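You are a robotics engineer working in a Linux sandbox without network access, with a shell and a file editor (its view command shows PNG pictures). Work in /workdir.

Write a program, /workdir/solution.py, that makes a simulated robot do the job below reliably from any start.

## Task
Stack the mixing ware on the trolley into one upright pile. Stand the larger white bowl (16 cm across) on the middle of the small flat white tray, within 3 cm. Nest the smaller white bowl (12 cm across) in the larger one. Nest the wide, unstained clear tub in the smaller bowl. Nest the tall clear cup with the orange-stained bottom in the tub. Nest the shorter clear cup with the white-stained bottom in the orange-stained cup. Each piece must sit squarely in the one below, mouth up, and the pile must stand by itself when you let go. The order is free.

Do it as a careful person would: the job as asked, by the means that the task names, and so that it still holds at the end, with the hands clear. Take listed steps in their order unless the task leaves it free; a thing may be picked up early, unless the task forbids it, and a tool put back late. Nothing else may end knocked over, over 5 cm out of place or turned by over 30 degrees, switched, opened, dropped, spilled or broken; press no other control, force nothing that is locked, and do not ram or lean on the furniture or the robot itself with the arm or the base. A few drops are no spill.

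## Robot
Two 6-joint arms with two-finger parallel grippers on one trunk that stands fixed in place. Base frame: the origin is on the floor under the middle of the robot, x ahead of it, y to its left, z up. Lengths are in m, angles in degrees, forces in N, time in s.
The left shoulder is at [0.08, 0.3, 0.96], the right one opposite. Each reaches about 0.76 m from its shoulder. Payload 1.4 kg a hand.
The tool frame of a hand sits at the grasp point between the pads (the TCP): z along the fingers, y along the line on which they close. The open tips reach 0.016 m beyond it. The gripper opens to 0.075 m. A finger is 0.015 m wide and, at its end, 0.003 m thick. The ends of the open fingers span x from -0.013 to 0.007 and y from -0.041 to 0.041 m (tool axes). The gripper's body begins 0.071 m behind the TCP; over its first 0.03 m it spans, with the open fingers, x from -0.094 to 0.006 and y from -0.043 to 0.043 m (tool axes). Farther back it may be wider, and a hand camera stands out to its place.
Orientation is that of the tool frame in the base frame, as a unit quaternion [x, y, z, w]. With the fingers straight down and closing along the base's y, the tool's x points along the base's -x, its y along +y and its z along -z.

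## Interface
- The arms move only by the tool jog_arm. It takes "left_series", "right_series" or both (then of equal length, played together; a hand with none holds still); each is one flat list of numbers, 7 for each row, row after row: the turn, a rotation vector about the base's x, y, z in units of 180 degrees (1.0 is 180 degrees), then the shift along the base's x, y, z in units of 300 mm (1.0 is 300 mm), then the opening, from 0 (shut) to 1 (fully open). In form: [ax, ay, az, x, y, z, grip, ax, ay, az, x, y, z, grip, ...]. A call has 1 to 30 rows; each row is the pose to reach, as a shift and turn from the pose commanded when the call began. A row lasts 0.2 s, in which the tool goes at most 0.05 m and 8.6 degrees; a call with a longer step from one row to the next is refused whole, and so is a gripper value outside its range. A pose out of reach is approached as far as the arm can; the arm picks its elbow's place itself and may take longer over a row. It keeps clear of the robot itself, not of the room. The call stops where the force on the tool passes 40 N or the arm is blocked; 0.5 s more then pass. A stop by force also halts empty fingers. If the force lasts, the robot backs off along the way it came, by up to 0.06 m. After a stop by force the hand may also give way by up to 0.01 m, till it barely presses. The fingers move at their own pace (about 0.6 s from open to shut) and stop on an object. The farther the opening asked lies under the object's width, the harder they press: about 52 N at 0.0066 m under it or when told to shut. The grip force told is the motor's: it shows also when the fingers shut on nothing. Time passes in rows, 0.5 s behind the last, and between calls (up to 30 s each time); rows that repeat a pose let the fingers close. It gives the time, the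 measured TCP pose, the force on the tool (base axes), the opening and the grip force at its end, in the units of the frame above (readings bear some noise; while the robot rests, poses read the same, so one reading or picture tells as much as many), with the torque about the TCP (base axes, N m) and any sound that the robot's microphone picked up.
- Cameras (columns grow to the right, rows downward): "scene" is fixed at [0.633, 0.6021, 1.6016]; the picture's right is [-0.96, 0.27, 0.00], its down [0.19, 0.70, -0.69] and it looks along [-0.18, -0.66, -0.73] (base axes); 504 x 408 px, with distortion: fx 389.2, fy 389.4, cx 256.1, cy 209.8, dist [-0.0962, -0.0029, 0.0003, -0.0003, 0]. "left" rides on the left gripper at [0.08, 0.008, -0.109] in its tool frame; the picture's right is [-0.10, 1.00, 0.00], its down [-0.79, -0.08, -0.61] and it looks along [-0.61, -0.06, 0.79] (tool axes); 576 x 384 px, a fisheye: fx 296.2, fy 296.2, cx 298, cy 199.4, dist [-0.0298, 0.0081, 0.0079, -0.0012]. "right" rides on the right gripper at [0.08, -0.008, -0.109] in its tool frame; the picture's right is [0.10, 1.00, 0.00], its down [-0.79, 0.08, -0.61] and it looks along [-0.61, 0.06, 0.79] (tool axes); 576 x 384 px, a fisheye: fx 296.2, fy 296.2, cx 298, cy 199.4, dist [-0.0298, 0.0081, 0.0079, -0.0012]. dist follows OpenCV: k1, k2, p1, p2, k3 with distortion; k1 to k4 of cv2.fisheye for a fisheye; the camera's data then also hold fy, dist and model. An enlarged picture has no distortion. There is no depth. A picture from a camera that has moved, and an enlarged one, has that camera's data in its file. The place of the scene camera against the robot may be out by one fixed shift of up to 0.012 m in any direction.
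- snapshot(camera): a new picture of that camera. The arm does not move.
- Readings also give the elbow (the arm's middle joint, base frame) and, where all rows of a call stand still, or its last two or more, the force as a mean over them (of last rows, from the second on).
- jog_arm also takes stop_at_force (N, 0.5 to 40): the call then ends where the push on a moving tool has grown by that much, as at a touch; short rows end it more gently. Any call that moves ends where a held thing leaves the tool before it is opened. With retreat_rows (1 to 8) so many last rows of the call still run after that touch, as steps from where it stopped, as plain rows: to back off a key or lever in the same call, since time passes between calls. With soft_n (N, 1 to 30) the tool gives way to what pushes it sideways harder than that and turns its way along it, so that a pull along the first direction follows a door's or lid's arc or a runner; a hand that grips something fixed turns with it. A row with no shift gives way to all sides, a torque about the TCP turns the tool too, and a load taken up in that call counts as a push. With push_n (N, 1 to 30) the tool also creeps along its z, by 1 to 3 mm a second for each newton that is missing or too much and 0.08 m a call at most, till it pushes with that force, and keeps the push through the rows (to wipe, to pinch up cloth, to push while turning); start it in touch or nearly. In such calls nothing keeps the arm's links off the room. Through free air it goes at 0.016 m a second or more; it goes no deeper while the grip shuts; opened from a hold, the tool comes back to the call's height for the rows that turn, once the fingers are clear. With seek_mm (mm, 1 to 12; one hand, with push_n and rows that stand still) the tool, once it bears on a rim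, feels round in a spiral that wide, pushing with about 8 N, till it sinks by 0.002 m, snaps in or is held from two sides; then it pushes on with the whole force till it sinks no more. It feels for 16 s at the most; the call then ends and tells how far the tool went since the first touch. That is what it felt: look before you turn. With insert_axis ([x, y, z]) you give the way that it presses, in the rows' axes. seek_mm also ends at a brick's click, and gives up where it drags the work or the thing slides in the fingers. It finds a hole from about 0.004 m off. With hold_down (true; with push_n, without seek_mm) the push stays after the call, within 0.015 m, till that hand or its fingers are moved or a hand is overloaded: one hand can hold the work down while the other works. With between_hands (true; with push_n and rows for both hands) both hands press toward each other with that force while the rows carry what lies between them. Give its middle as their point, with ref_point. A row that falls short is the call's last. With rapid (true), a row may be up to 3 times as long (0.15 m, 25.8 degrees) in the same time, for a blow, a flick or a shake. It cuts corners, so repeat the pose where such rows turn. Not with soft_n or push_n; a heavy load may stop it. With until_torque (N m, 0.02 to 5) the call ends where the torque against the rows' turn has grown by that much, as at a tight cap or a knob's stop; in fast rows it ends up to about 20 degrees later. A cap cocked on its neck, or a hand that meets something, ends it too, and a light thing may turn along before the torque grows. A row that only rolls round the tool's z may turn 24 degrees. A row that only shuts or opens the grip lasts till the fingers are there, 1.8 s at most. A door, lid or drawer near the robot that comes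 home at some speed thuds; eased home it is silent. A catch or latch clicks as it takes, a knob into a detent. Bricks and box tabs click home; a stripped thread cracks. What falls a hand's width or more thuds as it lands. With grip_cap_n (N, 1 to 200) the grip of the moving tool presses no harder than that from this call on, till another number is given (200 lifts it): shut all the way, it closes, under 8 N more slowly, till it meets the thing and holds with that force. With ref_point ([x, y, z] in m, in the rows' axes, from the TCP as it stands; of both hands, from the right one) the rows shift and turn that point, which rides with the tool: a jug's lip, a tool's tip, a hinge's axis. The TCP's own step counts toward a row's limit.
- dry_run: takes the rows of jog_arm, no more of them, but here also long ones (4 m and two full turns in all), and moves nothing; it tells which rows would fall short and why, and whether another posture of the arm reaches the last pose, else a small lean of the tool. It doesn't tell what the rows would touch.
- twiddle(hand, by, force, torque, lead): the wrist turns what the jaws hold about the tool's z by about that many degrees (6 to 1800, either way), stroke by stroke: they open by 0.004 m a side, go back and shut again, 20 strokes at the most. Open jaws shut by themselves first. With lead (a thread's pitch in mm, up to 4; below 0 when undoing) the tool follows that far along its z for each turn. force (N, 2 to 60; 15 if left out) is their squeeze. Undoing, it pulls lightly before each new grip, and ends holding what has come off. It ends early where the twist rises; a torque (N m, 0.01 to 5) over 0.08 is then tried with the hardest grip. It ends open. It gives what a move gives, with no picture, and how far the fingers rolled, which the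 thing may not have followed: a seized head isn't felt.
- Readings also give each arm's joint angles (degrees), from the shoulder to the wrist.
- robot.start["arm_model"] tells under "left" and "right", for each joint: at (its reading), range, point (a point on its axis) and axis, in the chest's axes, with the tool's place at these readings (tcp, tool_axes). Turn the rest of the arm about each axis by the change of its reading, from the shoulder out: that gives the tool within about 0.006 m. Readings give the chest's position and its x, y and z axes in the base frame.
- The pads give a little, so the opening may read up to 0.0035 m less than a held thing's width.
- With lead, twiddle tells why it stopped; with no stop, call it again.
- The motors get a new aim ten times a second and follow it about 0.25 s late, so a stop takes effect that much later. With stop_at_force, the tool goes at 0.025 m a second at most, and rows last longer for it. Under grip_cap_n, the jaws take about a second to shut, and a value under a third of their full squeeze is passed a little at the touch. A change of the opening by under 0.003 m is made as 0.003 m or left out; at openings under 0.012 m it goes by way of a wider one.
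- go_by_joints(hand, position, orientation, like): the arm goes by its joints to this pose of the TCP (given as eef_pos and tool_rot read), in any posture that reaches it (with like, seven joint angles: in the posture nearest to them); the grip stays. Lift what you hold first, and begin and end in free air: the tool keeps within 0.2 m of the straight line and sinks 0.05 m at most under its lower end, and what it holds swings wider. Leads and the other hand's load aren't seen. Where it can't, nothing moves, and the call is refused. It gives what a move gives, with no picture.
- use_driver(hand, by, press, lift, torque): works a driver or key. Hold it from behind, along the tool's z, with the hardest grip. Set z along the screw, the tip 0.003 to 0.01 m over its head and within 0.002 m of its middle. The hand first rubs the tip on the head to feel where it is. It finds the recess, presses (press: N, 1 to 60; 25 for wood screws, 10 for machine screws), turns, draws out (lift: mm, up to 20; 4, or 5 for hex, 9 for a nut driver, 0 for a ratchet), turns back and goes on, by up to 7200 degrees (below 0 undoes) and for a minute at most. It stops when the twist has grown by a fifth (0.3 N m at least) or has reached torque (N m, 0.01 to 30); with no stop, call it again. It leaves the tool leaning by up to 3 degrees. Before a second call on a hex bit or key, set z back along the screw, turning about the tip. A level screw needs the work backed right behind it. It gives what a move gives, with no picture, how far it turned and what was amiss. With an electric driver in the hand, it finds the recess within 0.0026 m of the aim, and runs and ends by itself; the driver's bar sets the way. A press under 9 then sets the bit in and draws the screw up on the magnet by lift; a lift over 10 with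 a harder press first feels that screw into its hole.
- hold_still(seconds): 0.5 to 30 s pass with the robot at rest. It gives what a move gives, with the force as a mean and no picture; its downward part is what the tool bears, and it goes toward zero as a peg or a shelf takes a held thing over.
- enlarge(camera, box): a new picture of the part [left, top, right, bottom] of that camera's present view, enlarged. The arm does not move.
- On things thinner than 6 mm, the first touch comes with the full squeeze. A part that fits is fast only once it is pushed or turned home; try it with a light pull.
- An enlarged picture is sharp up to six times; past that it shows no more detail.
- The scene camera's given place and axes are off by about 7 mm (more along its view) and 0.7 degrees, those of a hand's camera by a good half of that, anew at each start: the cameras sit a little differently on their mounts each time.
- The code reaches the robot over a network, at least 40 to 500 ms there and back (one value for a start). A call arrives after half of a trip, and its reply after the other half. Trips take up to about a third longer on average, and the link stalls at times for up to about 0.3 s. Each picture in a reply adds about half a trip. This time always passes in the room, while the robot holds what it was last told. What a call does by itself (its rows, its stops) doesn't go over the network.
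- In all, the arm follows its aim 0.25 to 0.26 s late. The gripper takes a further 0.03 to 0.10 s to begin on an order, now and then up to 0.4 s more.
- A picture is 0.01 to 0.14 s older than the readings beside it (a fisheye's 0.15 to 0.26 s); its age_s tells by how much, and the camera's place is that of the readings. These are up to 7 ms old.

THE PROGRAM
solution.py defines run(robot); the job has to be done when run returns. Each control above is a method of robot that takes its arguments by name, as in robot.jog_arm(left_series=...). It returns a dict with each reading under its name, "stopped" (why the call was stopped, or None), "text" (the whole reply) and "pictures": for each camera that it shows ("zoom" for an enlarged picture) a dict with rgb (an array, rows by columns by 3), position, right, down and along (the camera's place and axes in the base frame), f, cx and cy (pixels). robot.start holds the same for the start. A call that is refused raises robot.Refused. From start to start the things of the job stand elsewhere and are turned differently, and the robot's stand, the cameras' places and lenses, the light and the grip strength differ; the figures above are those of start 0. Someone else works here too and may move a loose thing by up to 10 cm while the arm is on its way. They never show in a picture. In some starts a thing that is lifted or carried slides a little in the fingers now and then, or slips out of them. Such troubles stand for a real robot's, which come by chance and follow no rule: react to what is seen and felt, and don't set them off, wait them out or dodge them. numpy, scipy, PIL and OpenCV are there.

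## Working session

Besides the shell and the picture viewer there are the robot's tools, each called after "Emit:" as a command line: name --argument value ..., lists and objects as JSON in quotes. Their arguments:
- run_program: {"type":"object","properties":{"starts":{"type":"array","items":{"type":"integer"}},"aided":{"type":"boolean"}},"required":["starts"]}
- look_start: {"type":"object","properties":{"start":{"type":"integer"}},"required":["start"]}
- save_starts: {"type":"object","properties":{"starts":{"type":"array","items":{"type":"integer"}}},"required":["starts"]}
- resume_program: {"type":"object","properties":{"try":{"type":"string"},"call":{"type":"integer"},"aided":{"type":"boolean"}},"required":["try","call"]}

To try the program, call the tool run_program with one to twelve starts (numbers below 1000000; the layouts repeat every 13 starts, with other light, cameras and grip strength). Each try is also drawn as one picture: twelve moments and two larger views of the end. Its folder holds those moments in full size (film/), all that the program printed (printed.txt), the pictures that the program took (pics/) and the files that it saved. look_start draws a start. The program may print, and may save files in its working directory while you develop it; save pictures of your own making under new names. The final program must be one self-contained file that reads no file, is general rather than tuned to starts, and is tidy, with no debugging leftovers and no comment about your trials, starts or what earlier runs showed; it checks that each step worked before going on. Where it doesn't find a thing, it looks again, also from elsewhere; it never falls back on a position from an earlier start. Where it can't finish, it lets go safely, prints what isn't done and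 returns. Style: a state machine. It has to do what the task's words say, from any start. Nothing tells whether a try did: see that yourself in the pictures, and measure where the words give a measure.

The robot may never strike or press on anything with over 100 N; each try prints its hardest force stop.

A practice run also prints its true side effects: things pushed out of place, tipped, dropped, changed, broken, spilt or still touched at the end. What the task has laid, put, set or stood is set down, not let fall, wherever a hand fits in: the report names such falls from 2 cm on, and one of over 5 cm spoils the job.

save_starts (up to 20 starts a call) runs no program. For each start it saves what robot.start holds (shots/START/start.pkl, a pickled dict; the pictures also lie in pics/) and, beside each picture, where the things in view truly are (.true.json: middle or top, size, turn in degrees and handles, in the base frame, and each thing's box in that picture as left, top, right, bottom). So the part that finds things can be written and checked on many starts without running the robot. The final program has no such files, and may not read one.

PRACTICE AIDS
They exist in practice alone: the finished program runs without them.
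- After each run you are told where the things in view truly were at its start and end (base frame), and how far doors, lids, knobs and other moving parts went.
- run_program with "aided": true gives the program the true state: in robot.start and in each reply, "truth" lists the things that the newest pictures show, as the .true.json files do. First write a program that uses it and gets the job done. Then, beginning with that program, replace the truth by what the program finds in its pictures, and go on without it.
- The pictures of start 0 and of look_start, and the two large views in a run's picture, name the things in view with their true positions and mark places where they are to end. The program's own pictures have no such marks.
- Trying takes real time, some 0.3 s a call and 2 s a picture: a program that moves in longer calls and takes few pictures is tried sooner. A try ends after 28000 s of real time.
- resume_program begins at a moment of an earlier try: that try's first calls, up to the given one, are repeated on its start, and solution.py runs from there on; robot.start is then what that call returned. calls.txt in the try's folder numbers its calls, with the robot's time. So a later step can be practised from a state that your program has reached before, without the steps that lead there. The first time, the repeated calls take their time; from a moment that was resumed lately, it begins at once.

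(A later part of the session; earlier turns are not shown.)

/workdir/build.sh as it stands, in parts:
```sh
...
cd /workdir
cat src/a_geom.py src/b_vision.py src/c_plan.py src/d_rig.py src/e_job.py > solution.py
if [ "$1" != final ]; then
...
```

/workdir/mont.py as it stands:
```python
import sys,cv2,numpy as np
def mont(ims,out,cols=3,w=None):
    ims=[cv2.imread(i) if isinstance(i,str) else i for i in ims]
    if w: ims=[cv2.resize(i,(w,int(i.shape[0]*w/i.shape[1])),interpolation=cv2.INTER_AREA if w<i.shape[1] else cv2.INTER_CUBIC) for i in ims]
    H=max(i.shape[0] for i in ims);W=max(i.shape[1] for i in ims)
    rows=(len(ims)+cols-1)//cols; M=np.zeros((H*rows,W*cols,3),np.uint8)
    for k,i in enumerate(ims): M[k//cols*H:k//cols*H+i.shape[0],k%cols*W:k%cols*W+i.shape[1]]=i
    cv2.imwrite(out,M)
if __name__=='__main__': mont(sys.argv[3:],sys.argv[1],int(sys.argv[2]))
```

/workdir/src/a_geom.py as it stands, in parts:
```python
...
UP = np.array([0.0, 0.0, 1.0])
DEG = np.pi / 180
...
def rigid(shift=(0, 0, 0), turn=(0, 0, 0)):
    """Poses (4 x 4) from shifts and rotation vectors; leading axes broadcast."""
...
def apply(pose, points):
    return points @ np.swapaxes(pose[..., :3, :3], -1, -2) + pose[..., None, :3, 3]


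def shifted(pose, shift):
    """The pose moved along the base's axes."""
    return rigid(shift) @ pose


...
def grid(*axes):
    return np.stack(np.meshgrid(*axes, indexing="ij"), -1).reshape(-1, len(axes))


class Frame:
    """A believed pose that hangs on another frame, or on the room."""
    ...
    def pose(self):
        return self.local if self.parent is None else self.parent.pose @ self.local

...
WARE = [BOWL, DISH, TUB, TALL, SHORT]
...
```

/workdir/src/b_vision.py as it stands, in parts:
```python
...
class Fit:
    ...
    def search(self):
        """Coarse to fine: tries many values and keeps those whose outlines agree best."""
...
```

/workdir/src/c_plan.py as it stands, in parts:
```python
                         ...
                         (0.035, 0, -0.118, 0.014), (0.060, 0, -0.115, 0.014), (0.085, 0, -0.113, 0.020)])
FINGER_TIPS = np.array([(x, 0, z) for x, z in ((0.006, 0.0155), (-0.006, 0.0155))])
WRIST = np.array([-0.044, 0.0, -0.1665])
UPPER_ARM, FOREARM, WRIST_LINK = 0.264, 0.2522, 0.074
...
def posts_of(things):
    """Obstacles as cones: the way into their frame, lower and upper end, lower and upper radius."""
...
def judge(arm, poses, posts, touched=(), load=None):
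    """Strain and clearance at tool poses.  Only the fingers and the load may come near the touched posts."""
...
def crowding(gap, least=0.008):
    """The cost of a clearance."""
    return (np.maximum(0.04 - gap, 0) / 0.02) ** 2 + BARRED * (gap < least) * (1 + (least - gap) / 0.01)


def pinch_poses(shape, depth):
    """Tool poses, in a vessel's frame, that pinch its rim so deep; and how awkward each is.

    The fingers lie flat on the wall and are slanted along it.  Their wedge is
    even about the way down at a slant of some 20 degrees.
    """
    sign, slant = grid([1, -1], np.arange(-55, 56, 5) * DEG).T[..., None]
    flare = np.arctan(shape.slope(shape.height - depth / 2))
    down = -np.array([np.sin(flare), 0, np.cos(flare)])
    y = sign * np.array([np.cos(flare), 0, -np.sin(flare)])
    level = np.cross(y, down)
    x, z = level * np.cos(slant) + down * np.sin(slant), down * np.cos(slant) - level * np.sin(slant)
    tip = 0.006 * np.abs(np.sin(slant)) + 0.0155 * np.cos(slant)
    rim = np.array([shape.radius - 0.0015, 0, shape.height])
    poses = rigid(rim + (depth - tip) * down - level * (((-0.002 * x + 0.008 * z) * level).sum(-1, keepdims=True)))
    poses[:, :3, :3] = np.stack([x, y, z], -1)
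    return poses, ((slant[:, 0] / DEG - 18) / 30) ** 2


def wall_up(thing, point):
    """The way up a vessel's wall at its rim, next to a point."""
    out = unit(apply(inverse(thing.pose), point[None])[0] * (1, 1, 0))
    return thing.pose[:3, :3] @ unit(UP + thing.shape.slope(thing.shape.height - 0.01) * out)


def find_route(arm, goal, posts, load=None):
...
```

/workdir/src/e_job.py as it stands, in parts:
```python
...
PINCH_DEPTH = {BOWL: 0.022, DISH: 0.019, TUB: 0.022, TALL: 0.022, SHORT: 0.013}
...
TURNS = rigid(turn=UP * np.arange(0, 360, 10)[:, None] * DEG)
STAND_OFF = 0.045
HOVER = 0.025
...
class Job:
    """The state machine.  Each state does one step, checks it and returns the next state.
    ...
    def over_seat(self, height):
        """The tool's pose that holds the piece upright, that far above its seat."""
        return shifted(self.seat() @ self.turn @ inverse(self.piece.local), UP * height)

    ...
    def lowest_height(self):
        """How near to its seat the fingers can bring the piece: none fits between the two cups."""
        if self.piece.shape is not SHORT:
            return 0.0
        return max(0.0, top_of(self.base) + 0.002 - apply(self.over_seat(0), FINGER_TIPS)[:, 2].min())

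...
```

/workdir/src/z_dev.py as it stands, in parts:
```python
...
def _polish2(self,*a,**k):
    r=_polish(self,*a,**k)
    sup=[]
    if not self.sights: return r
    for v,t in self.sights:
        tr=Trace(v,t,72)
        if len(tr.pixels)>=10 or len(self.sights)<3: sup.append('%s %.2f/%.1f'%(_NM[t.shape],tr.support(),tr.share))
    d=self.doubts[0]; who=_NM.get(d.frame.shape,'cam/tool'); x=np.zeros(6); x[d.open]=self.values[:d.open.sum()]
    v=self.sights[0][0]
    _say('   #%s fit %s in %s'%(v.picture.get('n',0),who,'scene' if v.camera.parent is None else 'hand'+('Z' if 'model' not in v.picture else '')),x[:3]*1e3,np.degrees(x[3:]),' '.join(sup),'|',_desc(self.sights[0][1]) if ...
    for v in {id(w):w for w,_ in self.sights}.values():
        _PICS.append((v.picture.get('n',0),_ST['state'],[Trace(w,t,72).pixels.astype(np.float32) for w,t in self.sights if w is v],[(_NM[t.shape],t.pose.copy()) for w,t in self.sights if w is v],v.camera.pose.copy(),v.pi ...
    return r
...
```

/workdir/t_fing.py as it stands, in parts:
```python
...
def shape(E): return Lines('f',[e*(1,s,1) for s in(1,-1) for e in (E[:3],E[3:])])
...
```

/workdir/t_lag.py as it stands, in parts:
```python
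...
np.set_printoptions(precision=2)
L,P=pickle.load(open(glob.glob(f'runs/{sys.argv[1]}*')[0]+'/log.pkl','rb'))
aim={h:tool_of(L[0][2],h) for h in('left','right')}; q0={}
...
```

Emit:
run_program --starts '[0,1,3,4,5,6]' --aided true

```text
start 0: the program ran to its end; ended at 244 s after 208 calls; force stops 0; side effects: none; picture: runs/006_start0/film.png
truly, at the start (base frame, m): mixing bowl middle [0.728, 0.017, 0.826], turned -8.0 degrees; mixing tray middle [0.458, 0.014, 0.806], turned -168.0 degrees; weighing dish middle [0.484, 0.186, 0.823], turned 174.0 degrees; clear tub middle [0.52, -0.18, 0.85], turned 90.0 degrees; mixing cup middle [0.66, -0.16, 0.87], turned 90.0 degrees; mixing cup middle [0.632, 0.289, 0.855], turned 163.0 degrees; flat brush middle [0.417, -0.376, 0.805], turned 94.0 degrees; flat brush middle [0.461, 0.336, 0.912], turned -96.0 degrees; paint tube middle [0.548, -0.284, 0.812], turned 173.0 degrees; flat brush middle [0.472, 0.338, 0.896], turned -95.0 degrees; paint tube middle [0.55, -0.364, 0.812], turned -171.0 degrees; round brush middle [0.482, 0.331, 0.906], turned -94.0 degrees; brush tin middle [0.484, 0.353, 0.862], turned 90.0 degrees; flat brush middle [0.493, 0.336, 0.898], turned -93.0 degrees; flat brush middle [0.504, 0.335, 0.905], turned -92.0 degrees; paint tube middle [0.582, -0.442, 0.812], turned -173.0 degrees
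truly, at the end (base frame, m): mixing bowl middle [0.456, 0.013, 0.838], turned -7.0 degrees; mixing tray middle [0.458, 0.014, 0.806], turned -168.0 degrees; weighing dish middle [0.456, 0.013, 0.839], turned 176.0 degrees; clear tub middle [0.456, 0.013, 0.889], turned 110.0 degrees; mixing cup middle [0.456, 0.014, 0.912], turned 99.0 degrees; mixing cup middle [0.456, 0.014, 0.917], turned 99.0 degrees; flat brush middle [0.461, 0.336, 0.912], turned -96.0 degrees; flat brush middle [0.472, 0.338, 0.896], turned -95.0 degrees; round brush middle [0.482, 0.331, 0.906], turned -94.0 degrees; flat brush middle [0.493, 0.336, 0.898], turned -93.0 degrees; flat brush middle [0.504, 0.335, 0.905], turned -92.0 degrees; brush tin middle [0.484, 0.353, 0.862], turned 90.0 degrees; flat brush middle [0.417, -0.376, 0.805], turned 94.0 degrees; paint tube middle [0.548, -0.284, 0.812], turned 173.0 degrees; paint tube middle [0.55, -0.364, 0.812], turned -171.0 degrees

start 1: the program ran to its end; ended at 439 s after 411 calls; force stops 0; side effects: none; picture: runs/006_start1/film.png
truly, at the start (base frame, m): mixing bowl middle [0.67, 0.038, 0.826], turned 84.0 degrees; mixing tray middle [0.48, 0.0, 0.806], turned 90.0 degrees; weighing dish middle [0.47, 0.2, 0.823], turned 90.0 degrees; clear tub middle [0.47, -0.18, 0.85], turned 90.0 degrees; mixing cup middle [0.629, -0.13, 0.87], turned -31.0 degrees; mixing cup middle [0.685, 0.205, 0.855], turned -35.0 degrees; flat brush middle [0.367, -0.376, 0.805], turned 94.0 degrees; round brush middle [0.432, 0.331, 0.906], turned -94.0 degrees; flat brush middle [0.411, 0.336, 0.912], turned -96.0 degrees; flat brush middle [0.422, 0.338, 0.896], turned -95.0 degrees; paint tube middle [0.498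, -0.284, 0.812], turned 173.0 degrees; flat brush middle [0.443, 0.336, 0.898], turned -93.0 degrees; flat brush middle [0.454, 0.335, 0.905], turned -92.0 degrees; paint tube middle [0.5, -0.364, 0.812], turned -171.0 degrees; brush tin middle [0.434, 0.353, 0.862], turned 90.0 degrees; paint tube middle [0.532, -0.442, 0.812], turned -173.0 degrees
truly, at the end (base frame, m): mixing bowl middle [0.485, 0.005, 0.838], turned 85.0 degrees; mixing tray middle [0.48, 0.0, 0.806], turned 90.0 degrees; weighing dish middle [0.486, 0.005, 0.839], turned 94.0 degrees; clear tub middle [0.48, 0.005, 0.891], turned 127.0 degrees; mixing cup middle [0.466, 0.002, 0.912], turned -8.0 degrees; mixing cup middle [0.465, 0.002, 0.916], turned -45.0 degrees; flat brush middle [0.411, 0.336, 0.912], turned -96.0 degrees; round brush middle [0.433, 0.338, 0.91], turned -94.0 degrees; flat brush middle [0.422, 0.339, 0.896], turned -95.0 degrees; flat brush middle [0.443, 0.336, 0.898], turned -93.0 degrees; flat brush middle [0.454, 0.336, 0.905], turned -91.0 degrees; brush tin middle [0.434, 0.353, 0.862], turned 90.0 degrees; flat brush middle [0.367, -0.376, 0.805], turned 94.0 degrees; paint tube middle [0.498, -0.284, 0.812], turned 173.0 degrees; paint tube middle [0.5, -0.364, 0.812], turned -171.0 degrees; paint tube middle [0.532, -0.442, 0.812], turned -173.0 degrees
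SB carry 4 the white-stained cup cannot be set down as it is held
SB carry 4 the white-stained cup cannot be set down as it is held
SB look_around 4 there is no clear way
SB inspect 4 there is no clear way
SB look_around 4 there is no clear way
SB inspect 4 there is no clear way
SB look_around 4 there is no clear way
SB inspect 4 there is no clear way
SB look_around 4 there is no clear way
SB inspect 4 there is no clear way
Not done: the white-stained cup does not sit in its place on the orange-stained cup.
Stopped because there is no clear way.

start 3: the program ran to its end; ended at 241 s after 210 calls; force stops 0; side effects: none; picture: runs/006_start3/film.png
truly, at the start (base frame, m): mixing bowl middle [0.71, 0.0, 0.826], turned 90.0 degrees; mixing tray middle [0.416, -0.005, 0.806], turned 164.0 degrees; weighing dish middle [0.428, 0.178, 0.823], turned 100.0 degrees; clear tub middle [0.52, -0.18, 0.85], turned 90.0 degrees; mixing cup middle [0.66, -0.16, 0.87], turned 90.0 degrees; mixing cup middle [0.702, 0.236, 0.855], turned -94.0 degrees; flat brush middle [0.417, -0.376, 0.805], turned 94.0 degrees; flat brush middle [0.461, 0.336, 0.912], turned -96.0 degrees; paint tube middle [0.548, -0.284, 0.812], turned 173.0 degrees; flat brush middle [0.472, 0.338, 0.896], turned -95.0 degrees; paint tube middle [0.55, -0.364, 0.812], turned -171.0 degrees; round brush middle [0.482, 0.331, 0.906], turned -94.0 degrees; brush tin middle [0.484, 0.353, 0.862], turned 90.0 degrees; flat brush middle [0.493, 0.336, 0.898], turned -93.0 degrees; flat brush middle [0.504, 0.335, 0.905], turned -92.0 degrees; paint tube middle [0.582, -0.442, 0.812], turned -173.0 degrees
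truly, at the end (base frame, m): mixing bowl middle [0.415, -0.005, 0.838], turned 101.0 degrees; mixing tray middle [0.416, -0.005, 0.806], turned 164.0 degrees; weighing dish middle [0.414, -0.007, 0.839], turned 98.0 degrees; clear tub middle [0.414, -0.007, 0.889], turned 128.0 degrees; mixing cup middle [0.415, -0.005, 0.912], turned 89.0 degrees; mixing cup middle [0.415, -0.005, 0.917], turned -127.0 degrees; flat brush middle [0.461, 0.336, 0.912], turned -96.0 degrees; flat brush middle [0.472, 0.338, 0.896], turned -95.0 degrees; round brush middle [0.482, 0.331, 0.906], turned -94.0 degrees; flat brush middle [0.493, 0.336, 0.898], turned -93.0 degrees; flat brush middle [0.504, 0.335, 0.905], turned -92.0 degrees; brush tin middle [0.484, 0.353, 0.862], turned 90.0 degrees; flat brush middle [0.417, -0.376, 0.805], turned 94.0 degrees; paint tube middle [0.548, -0.284, 0.812], turned 173.0 degrees; paint tube middle [0.55, -0.364, 0.812], turned -171.0 degrees

start 4: the program ran to its end; ended at 460 s after 437 calls; force stops 0; side effects: none; picture: runs/006_start4/film.png
truly, at the start (base frame, m): mixing bowl middle [0.633, 0.056, 0.826], turned 162.0 degrees; mixing tray middle [0.36, 0.069, 0.806], turned -162.0 degrees; weighing dish middle [0.42, 0.25, 0.823], turned 90.0 degrees; clear tub middle [0.42, -0.13, 0.85], turned 90.0 degrees; mixing cup middle [0.56, -0.11, 0.87], turned 90.0 degrees; mixing cup middle [0.649, 0.309, 0.855], turned -129.0 degrees; paint tube middle [0.45, -0.314, 0.812], turned -171.0 degrees; paint tube middle [0.448, -0.234, 0.812], turned 173.0 degrees; flat brush middle [0.317, -0.326, 0.805], turned 94.0 degrees; flat brush middle [0.404, 0.385, 0.905], turned -92.0 degrees; flat brush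 middle [0.393, 0.386, 0.898], turned -93.0 degrees; paint tube middle [0.482, -0.392, 0.812], turned -173.0 degrees; brush tin middle [0.384, 0.403, 0.862], turned 90.0 degrees; paint tube middle [0.504, -0.47, 0.812], turned 151.0 degrees; paint tube middle [0.725, -0.29, 0.816], turned 176.0 degrees; palette tray middle [0.718, -0.321, 0.812], turned 93.0 degrees
truly, at the end (base frame, m): mixing bowl middle [0.36, 0.068, 0.838], turned 161.0 degrees; mixing tray middle [0.36, 0.069, 0.806], turned -162.0 degrees; weighing dish middle [0.361, 0.068, 0.839], turned 94.0 degrees; clear tub middle [0.36, 0.068, 0.889], turned 100.0 degrees; mixing cup middle [0.351, 0.07, 0.912], turned 152.0 degrees; mixing cup middle [0.351, 0.07, 0.917], turned -136.0 degrees; flat brush middle [0.361, 0.386, 0.912], turned -96.0 degrees; round brush middle [0.382, 0.381, 0.906], turned -94.0 degrees; flat brush middle [0.372, 0.388, 0.896], turned -95.0 degrees; flat brush middle [0.404, 0.385, 0.905], turned -92.0 degrees; flat brush middle [0.393, 0.386, 0.898], turned -93.0 degrees; flat brush middle [0.317, -0.326, 0.805], turned 94.0 degrees; brush tin middle [0.384, 0.403, 0.862], turned 90.0 degrees; paint tube middle [0.45, -0.314, 0.812], turned -171.0 degrees; paint tube middle [0.448, -0.234, 0.812], turned 173.0 degrees; paint tube middle [0.482, -0.392, 0.812], turned -173.0 degrees
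SB look_around 4 there is no clear way
SB inspect 4 there is no clear way
SB look_around 4 there is no clear way
SB inspect 4 there is no clear way
SB look_around 4 there is no clear way
SB inspect 4 there is no clear way
SB look_around 4 there is no clear way
SB inspect 4 there is no clear way
SB look_around 4 there is no clear way
SB inspect 4 there is no clear way
Not done: the white-stained cup does not sit in its place on the orange-stained cup.
Stopped because there is no clear way.

start 5: the program ran to its end; ended at 263 s after 200 calls; force stops 0; side effects: none; picture: runs/006_start5/film.png
truly, at the start (base frame, m): mixing bowl middle [0.628, 0.028, 0.826], turned -94.0 degrees; mixing tray middle [0.345, -0.015, 0.806], turned -173.0 degrees; weighing dish middle [0.382, 0.156, 0.823], turned 83.0 degrees; clear tub middle [0.42, -0.18, 0.85], turned 90.0 degrees; mixing cup middle [0.582, -0.136, 0.87], turned -99.0 degrees; mixing cup middle [0.687, 0.174, 0.855], turned 7.0 degrees; paint tube middle [0.448, -0.284, 0.812], turned 173.0 degrees; flat brush middle [0.404, 0.335, 0.905], turned -92.0 degrees; paint tube middle [0.45, -0.364, 0.812], turned -171.0 degrees; flat brush middle [0.393, 0.336, 0.898], turned -93.0 degrees; round brush middle [0.382, 0.331, 0.906], turned -94.0 degrees; brush tin middle [0.384, 0.353, 0.862], turned 90.0 degrees; flat brush middle [0.372, 0.338, 0.896], turned -95.0 degrees; flat brush middle [0.317, -0.376, 0.805], turned 94.0 degrees; flat brush middle [0.361, 0.336, 0.912], turned -96.0 degrees; paint tube middle [0.482, -0.442, 0.812], turned -173.0 degrees
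truly, at the end (base frame, m): mixing bowl middle [0.345, -0.015, 0.838], turned -93.0 degrees; mixing tray middle [0.345, -0.015, 0.806], turned -173.0 degrees; weighing dish middle [0.345, -0.017, 0.839], turned 63.0 degrees; clear tub middle [0.345, -0.017, 0.889], turned 100.0 degrees; mixing cup middle [0.346, -0.018, 0.912], turned -98.0 degrees; mixing cup middle [0.346, -0.018, 0.917], turned -26.0 degrees; flat brush middle [0.361, 0.336, 0.912], turned -96.0 degrees; round brush middle [0.382, 0.331, 0.906], turned -94.0 degrees; flat brush middle [0.372, 0.338, 0.896], turned -95.0 degrees; flat brush middle [0.404, 0.335, 0.905], turned -92.0 degrees; flat brush middle [0.393, 0.336, 0.898], turned -93.0 degrees; brush tin middle [0.384, 0.353, 0.862], turned 90.0 degrees; flat brush middle [0.317, -0.376, 0.805], turned 94.0 degrees; paint tube middle [0.448, -0.284, 0.812], turned 173.0 degrees; paint tube middle [0.45, -0.364, 0.812], turned -171.0 degrees; paint tube middle [0.482, -0.442, 0.812], turned -173.0 degrees

start 6: the program ran to its end; ended at 171 s after 182 calls; force stops 0; side effects: none; picture: runs/006_start6/film.png
truly, at the start (base frame, m): mixing bowl middle [0.721, 0.092, 0.826], turned 124.0 degrees; mixing tray middle [0.463, 0.095, 0.806], turned -2.0 degrees; weighing dish middle [0.47, 0.25, 0.823], turned 90.0 degrees; clear tub middle [0.47, -0.13, 0.85], turned 90.0 degrees; mixing cup middle [0.61, -0.11, 0.87], turned 90.0 degrees; mixing cup middle [0.726, 0.266, 0.855], turned -168.0 degrees; flat brush middle [0.367, -0.326, 0.805], turned 94.0 degrees; paint tube middle [0.5, -0.314, 0.812], turned -171.0 degrees; flat brush middle [0.411, 0.386, 0.912], turned -96.0 degrees; paint tube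 middle [0.498, -0.234, 0.812], turned 173.0 degrees; flat brush middle [0.422, 0.388, 0.896], turned -95.0 degrees; round brush middle [0.432, 0.381, 0.906], turned -94.0 degrees; flat brush middle [0.443, 0.386, 0.898], turned -93.0 degrees; brush tin middle [0.434, 0.403, 0.862], turned 90.0 degrees; flat brush middle [0.454, 0.385, 0.905], turned -92.0 degrees; paint tube middle [0.532, -0.392, 0.812], turned -173.0 degrees
truly, at the end (base frame, m): mixing bowl middle [0.464, 0.095, 0.838], turned 136.0 degrees; mixing tray middle [0.463, 0.095, 0.806], turned -2.0 degrees; weighing dish middle [0.465, 0.095, 0.839], turned 95.0 degrees; clear tub middle [0.465, 0.095, 0.889], turned 86.0 degrees; mixing cup middle [0.467, 0.094, 0.913], turned 143.0 degrees; mixing cup middle [0.756, 0.345, 0.855], turned -168.0 degrees; flat brush middle [0.411, 0.386, 0.911], turned -90.0 degrees; round brush middle [0.432, 0.381, 0.906], turned -94.0 degrees; flat brush middle [0.422, 0.388, 0.896], turned -95.0 degrees; flat brush middle [0.443, 0.386, 0.898], turned -93.0 degrees; flat brush middle [0.454, 0.385, 0.905], turned -91.0 degrees; flat brush middle [0.367, -0.326, 0.805], turned 94.0 degrees; brush tin middle [0.434, 0.403, 0.862], turned 90.0 degrees; paint tube middle [0.5, -0.314, 0.812], turned -171.0 degrees; paint tube middle [0.498, -0.234, 0.812], turned 173.0 degrees; paint tube middle [0.532, -0.392, 0.812], turned -173.0 degrees
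SB approach 4 the white-stained cup is not where it was
SB choose 4 no hand can take the white-stained cup
SB choose 4 no hand can take the white-stained cup
SB choose 4 no hand can take the white-stained cup
SB choose 4 no hand can take the white-stained cup
SB choose 4 no hand can take the white-stained cup
SB choose 4 no hand can take the white-stained cup
Not done: the white-stained cup does not sit in its place on the orange-stained cup.
Stopped because no hand can take the white-stained cup.
```

```bash
cd /workdir
cat > lg.py <<'E'
import sys,re,glob
# lg.py RUN first last [regex] : compact view of dev.txt between call numbers
t=open(glob.glob(f'runs/{sys.argv[1]}')[0]+'/dev.txt').read().split('\n'); a,b=int(sys.argv[2]),int(sys.argv[3]); pat=sys.argv[4] if len(sys.argv)>4 else '.'
n=0
for l in t:
    m=re.match(r'\s+#(\d+)',l)
    if m: n=max(n,int(m.group(1)))
    if a<=n<=b and (re.search(pat,l) or l.startswith(('==','!!'))):
        l=re.sub(r'\s+',' ',l).replace('[ ','[').replace(' ]',']').replace('cam/tool','T').replace('/1.0','').replace('. ',' ').replace('.]',']').replace(' level ',' ')
        l=re.sub(r'\(true \[.*?\] tilt','(t',l); l=re.sub(r' F \[.*?\]','',l) if len(sys.argv)<6 else l
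        print(l,end=' ' if l.startswith('==') else '\n')
E
grep -n '^==\|^!!' runs/006_start1/dev.txt | awk '{printf "%s%s ",$2,$4}' | cut -c1-900; echo; python3 lg.py 006_start1 1 400 'fit (tub|tall|short) in scene|in scene.*(tub|tall) ' | sed -n '/approach 2/,$p' | head -48 | cut -c1-190
```

```text
wake0 survey0 inspect0 choose0 approach0 grasp0 lift0 carry0 align0 lower0 release0 withdraw0 inspect0 choose1 approach1 grasp1 lift1 carry1 align1 lower1 release1 withdraw1 inspect1 choose2 approach2 grasp2 lift2 carry2 align2 lower2 release2 withdraw2 inspect2 choose3 approach3 grasp3 lift3 carry3 align3 lower3 release3 withdraw3 inspect3 choose4 approach4 grasp4 lift4 carry4 align4 lower4 release4 withdraw4 inspect4 choose4 approach4 grasp4 lift4 carry4 SETBACKlevel recover4 put_back4 withdraw4 inspect4 choose4 approach4 grasp4 lift4 carry4 SETBACKlevel recover4 put_back4 withdraw4 inspect4 look_around4 SETBACKlevel SETBACKlevel recover4 withdraw4 inspect4 look_around4 SETBACKlevel SETBACKlevel recover4 withdraw4 inspect4 look_around4 SETBACKlevel SETBACKlevel recover4 withdraw4 inspect4 look_around4 SETBACKlevel SETBACKlevel recover4 withdraw4 inspect4 finish4 

== choose 2 == approach 2 == grasp 2 == lift 2  #110 fit T in scene [-1.3 -0.3 -0.2] [-0.3 0.6 -0] tub 0.61/0.9 | tub [474.6 -178.5 883.8] lean 2.6 (t 3 err [1.6 0.5 0.8])
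== carry 2 == align 2  #113 fit T in scene [3.7 -2.7 3.3] [-1.2 0.6 0.6] tub 0.71 tub 0.69/0.9 | tub [481.6 -5.9 936.5] lean 1.5 (t 1 err [1.6 0.1 -0.5])
== lower 2  #119 fit T in scene [-0.3 2.1 0.5] [0 0.2 -0.2] tub 0.63 tub 0.64/0.9 | tub [481.4 2.6 924.9] lean 0.3 (t 0 err [2.4 0.6 -0.1])
 #123 fit T in scene [-0.3 0.3 -0.1] [-0.1 0.6 -0.1] tub 0.64 tub 0.55/0.8 | tub [480.7 0.3 902.9] lean 0.0 (t 0 err [1.7 0.3 -1.1])
== release 2 == withdraw 2 == inspect 2  #130 fit tub in scene [0.8 0.4 -0.4] [-0.8 0.7 0] tub 0.70 | tub [482.8 1 888.6] lean 1.0 (t 1 err [2.8 -0 -0.4])
 #131 fit tall in scene [-0.3 -0.2 -0.6] [-0.2 0.3 0] tall 0.90 | tall [628.9 -132 869.4] lean 0.4 (t 0 err [-0.1 -2 -0.6])
 #132 fit short in scene [0.4 -0.1 1] [0.2 0.2 0] short 0.88 | short [688.8 203.2 856] lean 0.3 (t 0 err [3.8 -1.8 1])
== choose 3 == approach 3 == grasp 3 == lift 3  #144 fit T in scene [0.9 1.8 0.7] [0.1 -0.1 -0.1] tall 0.87 | tall [622.7 -132.7 890.2] lean 1.1 (t 1 err [-0.3 -1.7 -0.8])
== carry 3 == align 3  #147 fit T in scene [-0.5 -4.4 1] [0 0 -0.1] tall 0.83 tall 0.53 | tall [486.5 -5.5 1036.5] lean 0.3 (t 1 err [1.5 -0.5 1.5])
== lower 3  #152 fit T in scene [0.5 0.3 1] [-0.2 0.4 0.1] tall 0.84 tall 0.60 | tall [481.6 1 1021.5] lean 0.4 (t 0 err [1.6 0 1.5])
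 #156 fit T in scene [0.5 -0.2 -0.2] [-0.1 0.3 0.1] tall 0.83 tall 0.59 | tall [481.8 1.4 974.9] lean 0.4 (t 0 err [1.8 -0.6 0.9])
 #160 fit T in scene [0.4 -0.8 -0] [0.1 -0.1 -0] tall 0.84 tall 0.69/0.9 | tall [481.5 -0.7 924.1] lean 0.2 (t 1 err [1.5 0.3 1.1])
== release 3 == withdraw 3 == inspect 3  #169 fit tall in scene [-1.8 0.2 -1.3] [0.1 -0 0] tall 0.84 | tall [480.8 0.5 910.7] lean 0.1 (t 0 err [-0.2 -0.5 -1.3])
 #170 fit short in scene [0.4 -0.1 1] [0.2 0.2 0] short 0.88 | short [688.8 203.2 856] lean 0.3 (t 0 err [3.8 -1.8 1])
== choose 4 == approach 4 == grasp 4 == lift 4 == carry 4 == align 4 == lower 4 == release 4 == withdraw 4 == inspect 4  #204 fit short in scene [-0.7 0.3 19.1] [0.5 -0.4 0] short 0.66 | sho
 #205 fit short in scene [0.7 0.1 0.8] [0 -0 0] short 0.65 | short [481.7 1.3 936.9] lean 0.7 (t 1 err [0.7 -0.7 -1.1])
== choose 4 == approach 4 == grasp 4 == lift 4 == carry 4 !! SETBACK carry 4 Setback('the white-stained cup cannot be set down as it is held')
== recover 4 == put_back 4 == withdraw 4 == inspect 4  #228 fit short in scene [-0.9 -1.8 19.4] [-1.8 1.4 0] short 0.63 | short [480.9 -0.9 936.4] lean 2.3 (t 2 err [0.9 0.1 -0.6])
 #229 fit short in scene [0.1 -0 0.2] [-0.1 0 0] short 0.63 | short [481 -0.9 936.6] lean 2.4 (t 2 err [1 0.1 -0.4])
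== choose 4 == approach 4 == grasp 4 == lift 4 == carry 4 !! SETBACK carry 4 Setback('the white-stained cup cannot be set down as it is held')
== recover 4 == put_back 4 == withdraw 4 == inspect 4  #257 fit short in scene [-2.3 1 27.8] [-1.2 -0.4 0] short 0.26 | short [479.5 1.9 944.8] lean 1.3 (t 14 err [14.5 -0.1 28.8])
 #260 fit short in scene [5.6 -1.4 5.7] [-1.5 -5.4 0] short 0.48 | short [479.7 1.2 943.6] lean 7.5 (t 14 err [14.7 -0.8 27.6])
 #262 fit short in scene [-3.5 -2.4 7.4] [0.5 4.4 0] short 0.23 | short [851.5 -252.4 862.4] lean 4.4 (t 14 err [386.5 -254.4 -53.6])
 #263 fit short in scene [12.3 5.1 -7.8] [-0.4 -0.2 0] short 0.28/0.6 | short [402.3 -4.9 847.2] lean 0.4 (t 14 err [-62.7 -6.9 -68.8])
 #264 fit short in scene [-1 2.9 -2.8] [0.3 0.2 0] short 0.13 | short [809 -282.1 852.2] lean 0.4 (t 14 err [344 -284.1 -63.8])
 #265 fit short in scene [-3.4 13.6 -5.7] [-0.2 -0.3 0] short 0.15 | short [811.6 -231.4 849.3] lean 0.4 (t 14 err [346.6 -233.4 -66.7])
 #266 fit short in scene [1.6 6.8 -0.7] [-0 1.4 0] short 0.15 | short [856.6 -308.2 854.3] lean 1.4 (t 14 err [391.6 -310.2 -61.7])
 #280 fit short in scene [1 -1.2 -2.6] [4.4 -6.1 0] short 0.25 | short [260.3 -283 835.6] lean 78.0 (t 14 err [-204.7 -285 -80.4])
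 #281 fit short in scene [0.9 2.1 2.7] [-0.5 -0.7 0] short 0.25 | short [297.6 -452.7 836.2] lean 83.4 (t 14 err [-167.4 -454.7 -79.8])
 #282 fit short in scene [-7.4 9.4 -6] [1.4 -15.1 0] short 0.40 | short [273.8 -386.5 843.5] lean 69.0 (t 14 err [-191.2 -388.5 -72.5])
 #283 fit short in scene [-9.1 7.1 -1.4] [-3.1 -3.1 0] short 0.27/0.9 | short [344.7 0.4 845.7] lean 81.0 (t 14 err [-120.3 -1.6 -70.3])
 #284 fit short in scene [-1.5 -4.7 1.4] [6.9 -4.8 0] short 0.21 | short [790.4 -296.5 838.4] lean 79.3 (t 14 err [325.4 -298.5 -77.6])
== look_around 4 !! SETBACK look_around 4 Setback('there is no clear way')
!! SETBACK inspect 4 Setback('there is no clear way')
== recover 4 == withdraw 4 == inspect 4  #298 fit short in scene [5.5 -1.4 5.7] [-1.5 -5.2 0] short 0.46 | short [479.5 1.1 943.5] lean 7.4 (t 14 err [14.5 -0.9 27.5])
 #300 fit short in scene [-3.9 1.3 5] [0.7 4.3 0] short 0.23 | short [851.1 -253.7 860] lean 4.4 (t 14 err [386.1 -255.7 -56])
 #301 fit short in scene [11.3 2.9 -8.3] [-0.3 -0.1 0] short 0.21/0.6 | short [401.3 -7.1 846.7] lean 0.3 (t 14 err [-63.7 -9.1 -69.3])
 #302 fit short in scene [-1.1 2.5 -3.7] [0.6 0.1 0] short 0.14 | short [808.9 -282.5 851.3] lean 0.6 (t 14 err [343.9 -284.5 -64.7])
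 #303 fit short in scene [-2.7 14.5 -4.1] [-0.5 -0.6 0] short 0.14 | short [812.3 -230.5 850.9] lean 0.8 (t 14 err [347.3 -232.5 -65.1])
 #304 fit short in scene [1.5 4.7 -2] [-0.1 1.2 0] short 0.15 | short [856.5 -310.3 853] lean 1.2 (t 14 err [391.5 -312.3 -63])
 #318 fit short in scene [2.9 2.1 2.5] [2.3 -4.2 0] short 0.24 | short [258.7 -282 834.2] lean 79.9 (t 14 err [-206.3 -284 -81.8])
 #319 fit short in scene [0.3 2.2 -2.1] [4.8 -6.5 0] short 0.26 | short [298.1 -457.6 836.3] lean 77.6 (t 14 err [-166.9 -459.6 -79.7])
 #320 fit short in scene [6.6 1.1 4] [0.8 -16.2 0] short 0.38 | short [287.9 -386.5 830.7] lean 67.9 (t 14 err [-177.1 -388.5 -85.3])
 #321 fit short in scene [-3 -4.1 0.7] [7 -5.3 0] short 0.20 | short [790.9 -295.5 839.9] lean 78.8 (t 14 err [325.9 -297.5 -76.1])
 #322 fit short in scene [-10.2 7 1.3] [-5.6 -2.1 0] short 0.27/0.9 | short [347 1.4 847] lean 82.0 (t 14 err [-118 -0.6 -69])
== look_around 4 !! SETBACK look_around 4 Setback('there is no clear way')
!! SETBACK inspect 4 Setback('there is no clear way')
== recover 4 == withdraw 4 == inspect 4  #336 fit short in scene [5.4 -1.4 5.6] [-1.5 -5.2 0] short 0.48 | short [479.5 1.1 943.5] lean 7.4 (t 14 err [14.5 -0.9 27.5])
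```

```bash
cd /workdir
grep '^==\|^!!' runs/006_start4/dev.txt | awk '{printf "%s%s ",$2,$4}' | sed 's/.*choose4 approach4/choose4 approach4/' | cut -c1-300; echo; n=$(sed -n '/== lower level 3/,$p' runs/006_start4/dev.txt | grep -m1 -o '#[0-9]*' | tr -d '#'); python3 lg.py 006_start4 $n $((n+58)) 'jog|in scene|handZ|fit short' | cut -c1-170
```

```text
choose4 approach4 grasp4 lift4 carry4 align4 follow_pile4 put_back4 withdraw4 inspect4 look_around4 SETBACKlevel SETBACKlevel recover4 withdraw4 inspect4 look_around4 SETBACKlevel SETBACKlevel recover4 withdraw4 inspect4 look_around4 SETBACKlevel SETBACKlevel recover4 withdraw4 inspect4 look_around4

 #145 fit T in scene [0.6 0.3 0.2] [-0.3 0.2 0.3] tall 0.87 tall 0.43 | tall [350.5 62 1021.4] lean 0.5 (t 0 err [-10.5 -6 1.4])
 #147 t136.2 jog r rows 6 [320 87.9 1042.6] lag [-0.4 -1.8 -53.1] 0.9 w 0.0032 50 
 #149 fit T in scene [0.5 -0 -0.2] [-0.2 -0.1 0.2] tall 0.85 tall 0.48 | tall [348.9 59.1 975.9] lean 0.1 (t 1 err [-11.1 -6.9 1.9])
 #151 t138.7 jog r rows 6 [321.4 89.6 993.5] lag [0.9 0.7 -53.6] 0.6 w 0.0032 50 
 #153 fit T in scene [-0.1 0.1 -0.1] [0.4 0 -0.3] tall 0.84 tall 0.53/0.9 | tall [351.1 60.8 927.4] lean 0.7 (t 1 err [-9.9 -6.2 1.4])
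 #155 t140.6 jog r rows 3 [322.1 91 985.5] lag [-0.6 0 -9.7] 0.6 w 0.0032 50 
 #156 t141.6 jog r rows 2 [322.4 91.4 980.2] lag [-1 -0.1 0] 0.2 w 0.0032 50 
 #157 t142.6 jog r rows 2 [322.8 91.1 980.1] lag [-0.6 0.6 7] 0.9 w 0.0032 51 
 #158 t143.6 jog r rows 2 [322.9 91 979.8] lag [-0.2 1.8 8.4] 1.3 w 0.0032 50 
 #159 t144.6 jog r rows 2 [322.9 91.1 979.7] lag [0.5 3 10] 1.7 w 0.0032 50 
== release 3  #160 t145.8 jog r rows 2 [322.1 89.5 975.6] lag [0.5 2.3 7.2] 1.2 w 0.0282 0 
== withdraw 3  #161 t147.6 jog r rows 6 [318.9 87.8 1018.7] lag [-2.7 0.6 50.3] 0.2 w 0.0282 0 
 #162 t150.9 jog r rows 12 [271.2 -288.7 1110.1] lag [-46.2 -377.4 91.9] 36.5 w 0.0282 0 
== inspect 3  #164 fit tall in scene [-1.7 2.7 -1.1] [-0 -0.2 0] tall 0.87 | tall [349.4 63.6 910.9] lean 0.2 (t 1 err [-12.6 -6.4 -1.1])
 #165 fit short in scene [0.2 -0.2 0.5] [0.3 0.1 0] short 0.92 | short [634.3 307.5 855.5] lean 0.3 (t 0 err [-14.7 -1.5 0.5])
 #166 fit tin in scene [-3.2 2.3 -3.9] [-0.6 -0.9 0] tin 0.89 | tin [364.7 399.3 858.6] lean 1.1 (t 0 err [-19.3 -3.7 -3.4])
== choose 4 == approach 4  #167 t156.3 jog l rows 15 [616.2 354.4 964.1] lag [347.8 50.7 -151.7] 56.5 w 0.0358 0 
 #169 t157.9 jog l rows 3 [624.3 349.6 960.3] lag [5 -5.4 -0.2] 2.5 w 0.0358 0 
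 #170 t158.9 jog l rows 2 [622.6 349 947.7] lag [-3.1 0.4 -3.6] 0.6 w 0.0358 0 
 #171 t159.9 jog l rows 2 [621.5 347.4 949.5] lag [-2.5 0.3 3.6] 0.4 w 0.0358 0 
 #172 t160.9 jog l rows 2 [623.9 347.8 951.2] lag [-0.1 1.6 -1.9] 0.4 w 0.0358 0 
 #173 t161.9 jog l rows 2 [623.7 348.5 952.2] lag [-1.4 1.7 -6.3] 0.9 w 0.0358 0 
== grasp 4  #174 t163.4 jog l rows 4 [624.3 346.9 928.9] lag [0.5 -0.2 -33.4] 0.6 w 0.0358 0 
 #176 t164.8 jog l rows 2 [624.2 341.7 924.5] lag [-0.5 -2.5 -9.6] 0.8 w 0.0358 0 
 #177 t165.8 jog l rows 2 [624.8 341.3 926.6] lag [-0.9 1.8 0.6] 0.3 w 0.0358 0 
 #178 t166.8 jog l rows 2 [625.2 342 922.2] lag [-1.6 1.9 -0.1] 0.3 w 0.0358 0 
 #179 t168.0 jog l rows 2 [625.2 341.8 921.9] lag [-2.1 0.8 5.4] 0.4 w 0.0050 50 
== lift 4  #180 t169.4 jog l rows 4 [624.9 341.3 950.7] lag [-2.4 0.3 34.2] 0.3 w 0.0050 50 
 #181 fit short in hand [-0.8 0.5 -0.1] [-0.8 -0.4 -0.9] short 0.56 | short [632.7 306.6 884.2] lean 0.7 (t 1 err [-15.3 -1.4 -0.8])
 #182 fit T in scene [-0.6 -0.8 -0.6] [0.2 -0.5 -0.1] short 0.92 | short [633.6 306.1 885.3] lean 0.9 (t 1 err [-14.4 -1.9 0.3])
== carry 4  #183 t174.7 jog l rows 18 [360.7 106.1 1125.3] lag [-266.6 -234.9 178.8] 29.6 w 0.0050 50 
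== align 4  #184 fit short in hand [-0.1 -0.1 -0.6] [0.2 -0.6 -0.4] short 0.64 | short [349.1 63.6 1058.5] lean 0.2 (t 1 err [-17.9 -8.4 0.5])
 #186 fit T in handZ [-1 1.5 -0.9] [0.4 0.1 -0.3] tray 0.76/0.3 bowl 0.46/0.8 dish 0.54/0.8 tub 0.15/0.8 tall 0.63 | 
 #185 fit T in scene [-5.1 1.5 3.3] [-0.7 0.4 0.1] short 0.87 short 0.70 | short [354.9 65.8 1058.1] lean 0.9 (t 1 err [-12.1 -6.2 0.1])
 #187 t176.7 jog l rows 2 [356.2 104.8 1117] lag [-5.2 -1.2 -11.1] 0.6 w 0.0050 50 
== lower 4  #188 fit short in hand [-0 -0.1 0] [0.1 -0.1 -0.1] short 0.63 | short [351.1 63.9 1050.2] lean 0.3 (t 0 err [-11.9 -6.1 0.2])
 #189 fit T in scene [-0.2 -0.1 -0.4] [0.1 -0.1 -0.1] short 0.87 short 0.68 | short [351.1 63.7 1050.8] lean 0.2 (t 0 err [-11.9 -6.3 -0.2])
 #191 t179.0 jog l rows 5 [355.6 104.3 1079.5] lag [-0.6 -0.1 -39.9] 1.0 w 0.0050 50 
 #192 fit short in hand [0.2 -0 -0.1] [-0 0.1 0.2] short 0.61 | short [350.7 63 1013.3] lean 0.2 (t 0 err [-12.3 -7 0.3])
 #193 fit T in scene [0.2 0.7 0.5] [-0.1 -0.1 0] short 0.83 short 0.69 | short [351 63.8 1012.7] lean 0.1 (t 0 err [-12 -6.2 -0.3])
 #195 t181.8 jog l rows 7 [355.3 104.8 1019.6] lag [-0.3 0.5 -61.6] 0.6 w 0.0050 50 
 #196 fit short in hand [-0.1 0.1 0.1] [-0 0.1 -0] short 0.44 | short [350.9 64 953.2] lean 0.3 (t 1 err [-12.1 -6 0.2])
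 #196 fit short in hand [-0 0 0] [0 0 -0] short 0.44 | short [350.9 64.1 953.2] lean 0.3 (t 1 err [-12.1 -5.9 0.2])
 #196 fit short in hand [-0 0 0] [0 0 -0] short 0.44 | short [350.9 64.1 953.2] lean 0.3 (t 1 err [-12.1 -5.9 0.2])
 #197 fit T in scene [0.4 -0.6 0.5] [-0.1 -0.2 0.1] short 0.62 short 0.45 | short [351.1 63.6 952.5] lean 0.4 (t 1 err [-11.9 -6.4 -0.5])
 #199 t183.9 jog l rows 3 [354.6 104.6 1008.5] lag [-0.8 0.6 -12.2] 1.0 w 0.0050 49 
== release 4  #200 t185.1 jog l rows 2 [354.2 104.1 1008.5] lag [-1.3 0.3 -0.1] 0.5 w 0.0280 0 
== withdraw 4  #201 t186.9 jog l rows 6 [353.4 108.9 1054.3] lag [-2.1 5.1 45.7] 0.4 w 0.0280 0 
 #202 t189.7 jog l rows 9 [270.7 301.6 1116.5] lag [-83.9 192.6 58.2] 30.0 w 0.0280 0 
```

```bash
cd /workdir; python3 lg.py 006_start4 203 236 'jog|fit short|in scene' | cut -c1-150 | sed 's/lag.*\] [0-9.]* w/w/' | head -30; for s in 0 3 5; do tail -22 runs/006_start$s/dev.txt | grep 'fit short in scene' | cut -c1-170; done
```

```text
== inspect 4  #204 fit short in scene [-1 -0.4 20.6] [-0.5 0.4 0] short 0.66 | short [349.5 63 937.6] lean 0.7 (t 1 err [-11.5 -6 -0.4])
 #205 fit short in scene [0 -0 0.1] [-0 0 0] short 0.65 | short [349.5 62.9 937.7] lean 0.7 (t 1 err [-11.5 -6.1 -0.3])
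 #206 fit tin in scene [-2.1 1.4 -2.7] [-0.1 -0.2 0] tin 0.91 | tin [365.8 398.4 859.8] lean 0.2 (t 0 err [-18.2 -4.6 -2.2])
== choose 4 == approach 4  #207 t194.7 jog l rows 13 [320.4 91.5 1042.4] w 0.0360 0 
 #209 t196.5 jog l rows 3 [318 81 1040.7] w 0.0360 0 
 #210 t197.5 jog l rows 2 [315.8 79.6 1034.3] w 0.0360 0 
== grasp 4  #211 t198.9 jog l rows 4 [318.5 77.7 1004.4] w 0.0360 0 
 #213 t200.6 jog l rows 3 [317.1 87.6 992.7] w 0.0360 0 
 #214 t201.6 jog l rows 2 [317.8 87.3 994.2] w 0.0360 0 
 #215 t207.4 jog l rows 2 [317.6 87.5 994.5] w 0.0078 50 
== lift 4  #216 t210.6 jog l rows 14 [316 90.6 1125.3] w 0.0080 50 row 13 (row 13: joint 4 at its end (1 is at the shoulder); s
 #217 t211.4 jog l rows 3 [315.9 89.8 1126.6] w 0.0080 50 row 1 (row 1: joint 4 at its end (1 is at the shoulder); short by 0.
 #218 t212.2 jog l rows 3 [317.5 89 1128.1] w 0.0080 50 row 1 (row 1: joint 4 at its end (1 is at the shoulder); short by 0.006
 #219 fit short in hand [-2.5 4.1 0] [-2.7 -1.6 11.1] short 0.44/0.9 | short [351.7 73.5 1073.7] lean 4.5 (t 6 err [-10.3 -3.5 -1.3])
 #219 fit short in hand [0.1 0.2 0.6] [0.1 0.2 0.6] short 0.48/0.9 | short [351.5 74.1 1074.1] lean 4.3 (t 6 err [-10.5 -2.9 -0.9])
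 #220 fit T in scene [-3.2 -1.9 1.4] [-1.7 -0.1 1] short 0.55 | short [350.8 70.7 1075.8] lean 5.9 (t 6 err [-11.2 -6.3 0.8])
== carry 4  #221 t215.8 jog l rows 9 [327.5 52.9 1118.3] w 0.0080 50 
== align 4  #222 fit short in hand [0.9 -0.7 -2.4] [-0.3 -1.8 -1.1] short 0.51/0.9 | short [351.2 62.7 1061.5] lean 1.4 (t 2 err [-18.8 -12.3 0.5])
 #222 fit short in hand [0 -0.1 -0.2] [-0 -0 -0.2] short 0.49/0.9 | short [351.4 62.6 1061.3] lean 1.5 (t 2 err [-18.6 -12.4 0.3])
 #223 fit T in scene [4.1 9.1 13.8] [0.3 -0.7 -0] short 0.43 short 0.27 | short [361.5 63.9 1047.8] lean 1.3 (t 2 err [-8.5 -11.1 -14.2])
== follow_pile 4  #225 fit tall in scene [9.4 11.9 -5.1] [-4.6 1.7 0] tall 0.22 | tall [359.8 75.2 906.9] lean 4.8 (t 1 err [-9.2 0.2 -128.1])
 #227 fit tall in scene [-0.9 0 -12.9] [1 1.4 0] tall 0.46/0.8 | tall [274.1 85 899.1] lean 1.7 (t 1 err [-94.9 10 -135.9])
 #228 fit tall in scene [-0.9 1.2 -1.5] [0.8 0.6 0] tall 0.31 | tall [449.1 41.2 910.5] lean 0.9 (t 1 err [80.1 -33.8 -124.5])
 #229 fit tall in scene [2.9 2 6.7] [-0.5 -0.9 0] tall 0.23 | tall [702.9 -178 918.7] lean 1.0 (t 1 err [333.9 -253 -116.3])
 #230 fit tall in scene [18.1 5.9 -6.7] [-0.1 0 0] tall 0.33/0.6 | tall [783.1 -224.1 905.3] lean 0.1 (t 1 err [414.1 -299.1 -129.7])
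 #231 fit tall in scene [1.7 2 0.8] [0.4 0.1 0] tall 0.14 | tall [436.7 447 912.8] lean 0.4 (t 1 err [67.7 372 -122.2])
   #208 fit short in scene [-1.   0.1 -0.5] [ 0.  -0.4  0. ] short 0.41/1.0 | short [461.3   6.3 916.5] lean 0.4 (true [456.  14. 917.] tilt 0 err [ 5.3 -7.7 -0.5])
   #210 fit short in scene [ 0.3 -0.1 -0.5] [ 0.2 -0.3  0. ] short 0.44/1.0 | short [419.2   6.3 916.5] lean 0.4 (true [415.  -5. 917.] tilt 1 err [ 4.2 11.3 -0.5])
   #200 fit short in scene [-0.1 -1.  -0.1] [ 0.1 -0.3  0. ] short 0.48/1.0 | short [348.2 -21.4 916.9] lean 0.3 (true [346. -18. 917.] tilt 0 err [ 2.2 -3.4 -0.1])
```

```bash
cd /workdir; python3 - <<'E'
s=open('src/c_plan.py').read()
a=s.index('def pinch_poses'); b=s.index('def wall_up')
s=s[:a]+'''def pinch_poses(shape, depth):
    """Tool poses, in a vessel's frame, that pinch its rim so deep; and how awkward each is.

    The fingers lie flat on the wall and are slanted along it.  Their wedge is
    even about the way down at a slant of some 20 degrees.
    """
    sign, slant = grid([1, -1], np.arange(-55, 76, 5) * DEG).T[..., None]
    flare = np.arctan(shape.slope(shape.height - depth / 2))
    down = -np.array([np.sin(flare), 0, np.cos(flare)])
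    y = sign * np.array([np.cos(flare), 0, -np.sin(flare)])
    level = np.cross(y, down)
    x, z = level * np.cos(slant) + down * np.sin(slant), down * np.cos(slant) - level * np.sin(slant)
    depth = np.minimum(depth, LONGEST_BITE * np.cos(slant))
    pad_x, pad_z = PAD_OUTLINE.T
    sunk, along = pad_x * np.sin(slant) + pad_z * np.cos(slant), pad_x * np.cos(slant) - pad_z * np.sin(slant)
    tip = sunk.max(1, keepdims=True)
    along = np.where(sunk > tip - depth, along, np.nan)
    middle = (np.nanmin(along, 1, keepdims=True) + np.nanmax(along, 1, keepdims=True)) / 2
    poses = rigid(np.array([shape.radius - 0.0015, 0, shape.height]) + (depth - tip) * down - middle * level)
    poses[:, :3, :3] = np.stack([x, y, z], -1)
    slant = slant[:, 0] / DEG
    return poses, ((slant - 18) / 30) ** 2 + (np.maximum(slant - 55, 0) / 10) ** 2


'''+s[b:]
s=s.replace('''FINGER_TIPS = np.array([(x, 0, z) for x, z in ((0.006, 0.0155), (-0.006, 0.0155))])
''','''# The outline (x, z) of a pad, and the length of it that lies flat enough on a round wall.
PAD_OUTLINE = np.vstack([np.linspace((0.006, -0.03), (0.006, 0.0155), 24), np.linspace((-0.0064, 0.0136), (-0.0283, -0.0158), 18)])
LONGEST_BITE = 0.036
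''')
open('src/c_plan.py','w').write(s)
s=open('src/e_job.py').read()
s=s.replace("apply(self.over_seat(0), FINGER_TIPS)[:, 2].min())","apply(self.over_seat(0), np.insert(PAD_OUTLINE, 1, 0, axis=1))[:, 2].min())")
open('src/e_job.py','w').write(s)
E
cat > t_reach.py <<'E'
from dev import *
class R: pass
r=R(); r.start=pickle.load(open('shots/0/start.pkl','rb')); j=Job(r); a=j.rig.arms[0]; a.read=a.tool.local=a.home.copy()
for sh in WARE:
    P,awk=pinch_poses(sh,PINCH_DEPTH[sh])[:2]; out=sh.name[:8]
    for d in np.arange(.64,.83,.02):
        th=Frame(rigid((.08+d,.3,.8)),shape=sh); poses=th.pose@TURNS[:,None]@P
        back = TURNS[:, :3, :3] @ wall_up(Frame(shape=sh), P[0, :3, 3])
        c=awk+0
        for way in (0*UP,STAND_OFF*back[:,None],HOVER*UP):
            s,g=judge(a,shifted(poses,way),[],posts_of([th])); c=c+(s+crowding(g))/2
        b=np.unravel_index(c.argmin(),c.shape); Q=poses[b]
        out+=' | %.2f '%d+('%.1f t%.0f'%(c[b],np.degrees(np.arccos(-Q[2,2]))) if c[b]<50 else '--')
    print(out)
E
python3 t_reach.py
```

```text
larger b | 0.64 0.1 t31 | 0.66 0.2 t34 | 0.68 0.5 t42 | 0.70 1.1 t50 | 0.72 2.4 t54 | 0.74 -- | 0.76 -- | 0.78 -- | 0.80 -- | 0.82 --
smaller  | 0.64 0.7 t42 | 0.66 1.2 t46 | 0.68 2.4 t51 | 0.70 -- | 0.72 -- | 0.74 -- | 0.76 -- | 0.78 -- | 0.80 -- | 0.82 --
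clear tu | 0.64 1.0 t46 | 0.66 1.4 t51 | 0.68 2.0 t56 | 0.70 3.0 t61 | 0.72 4.8 t65 | 0.74 9.5 t75 | 0.76 -- | 0.78 -- | 0.80 -- | 0.82 --
orange-s | 0.64 1.7 t55 | 0.66 2.4 t60 | 0.68 3.7 t65 | 0.70 5.7 t70 | 0.72 8.6 t75 | 0.74 -- | 0.76 -- | 0.78 -- | 0.80 -- | 0.82 --
white-st | 0.64 1.4 t50 | 0.66 1.8 t55 | 0.68 2.6 t60 | 0.70 4.2 t65 | 0.72 8.5 t75 | 0.74 -- | 0.76 -- | 0.78 -- | 0.80 -- | 0.82 --
```

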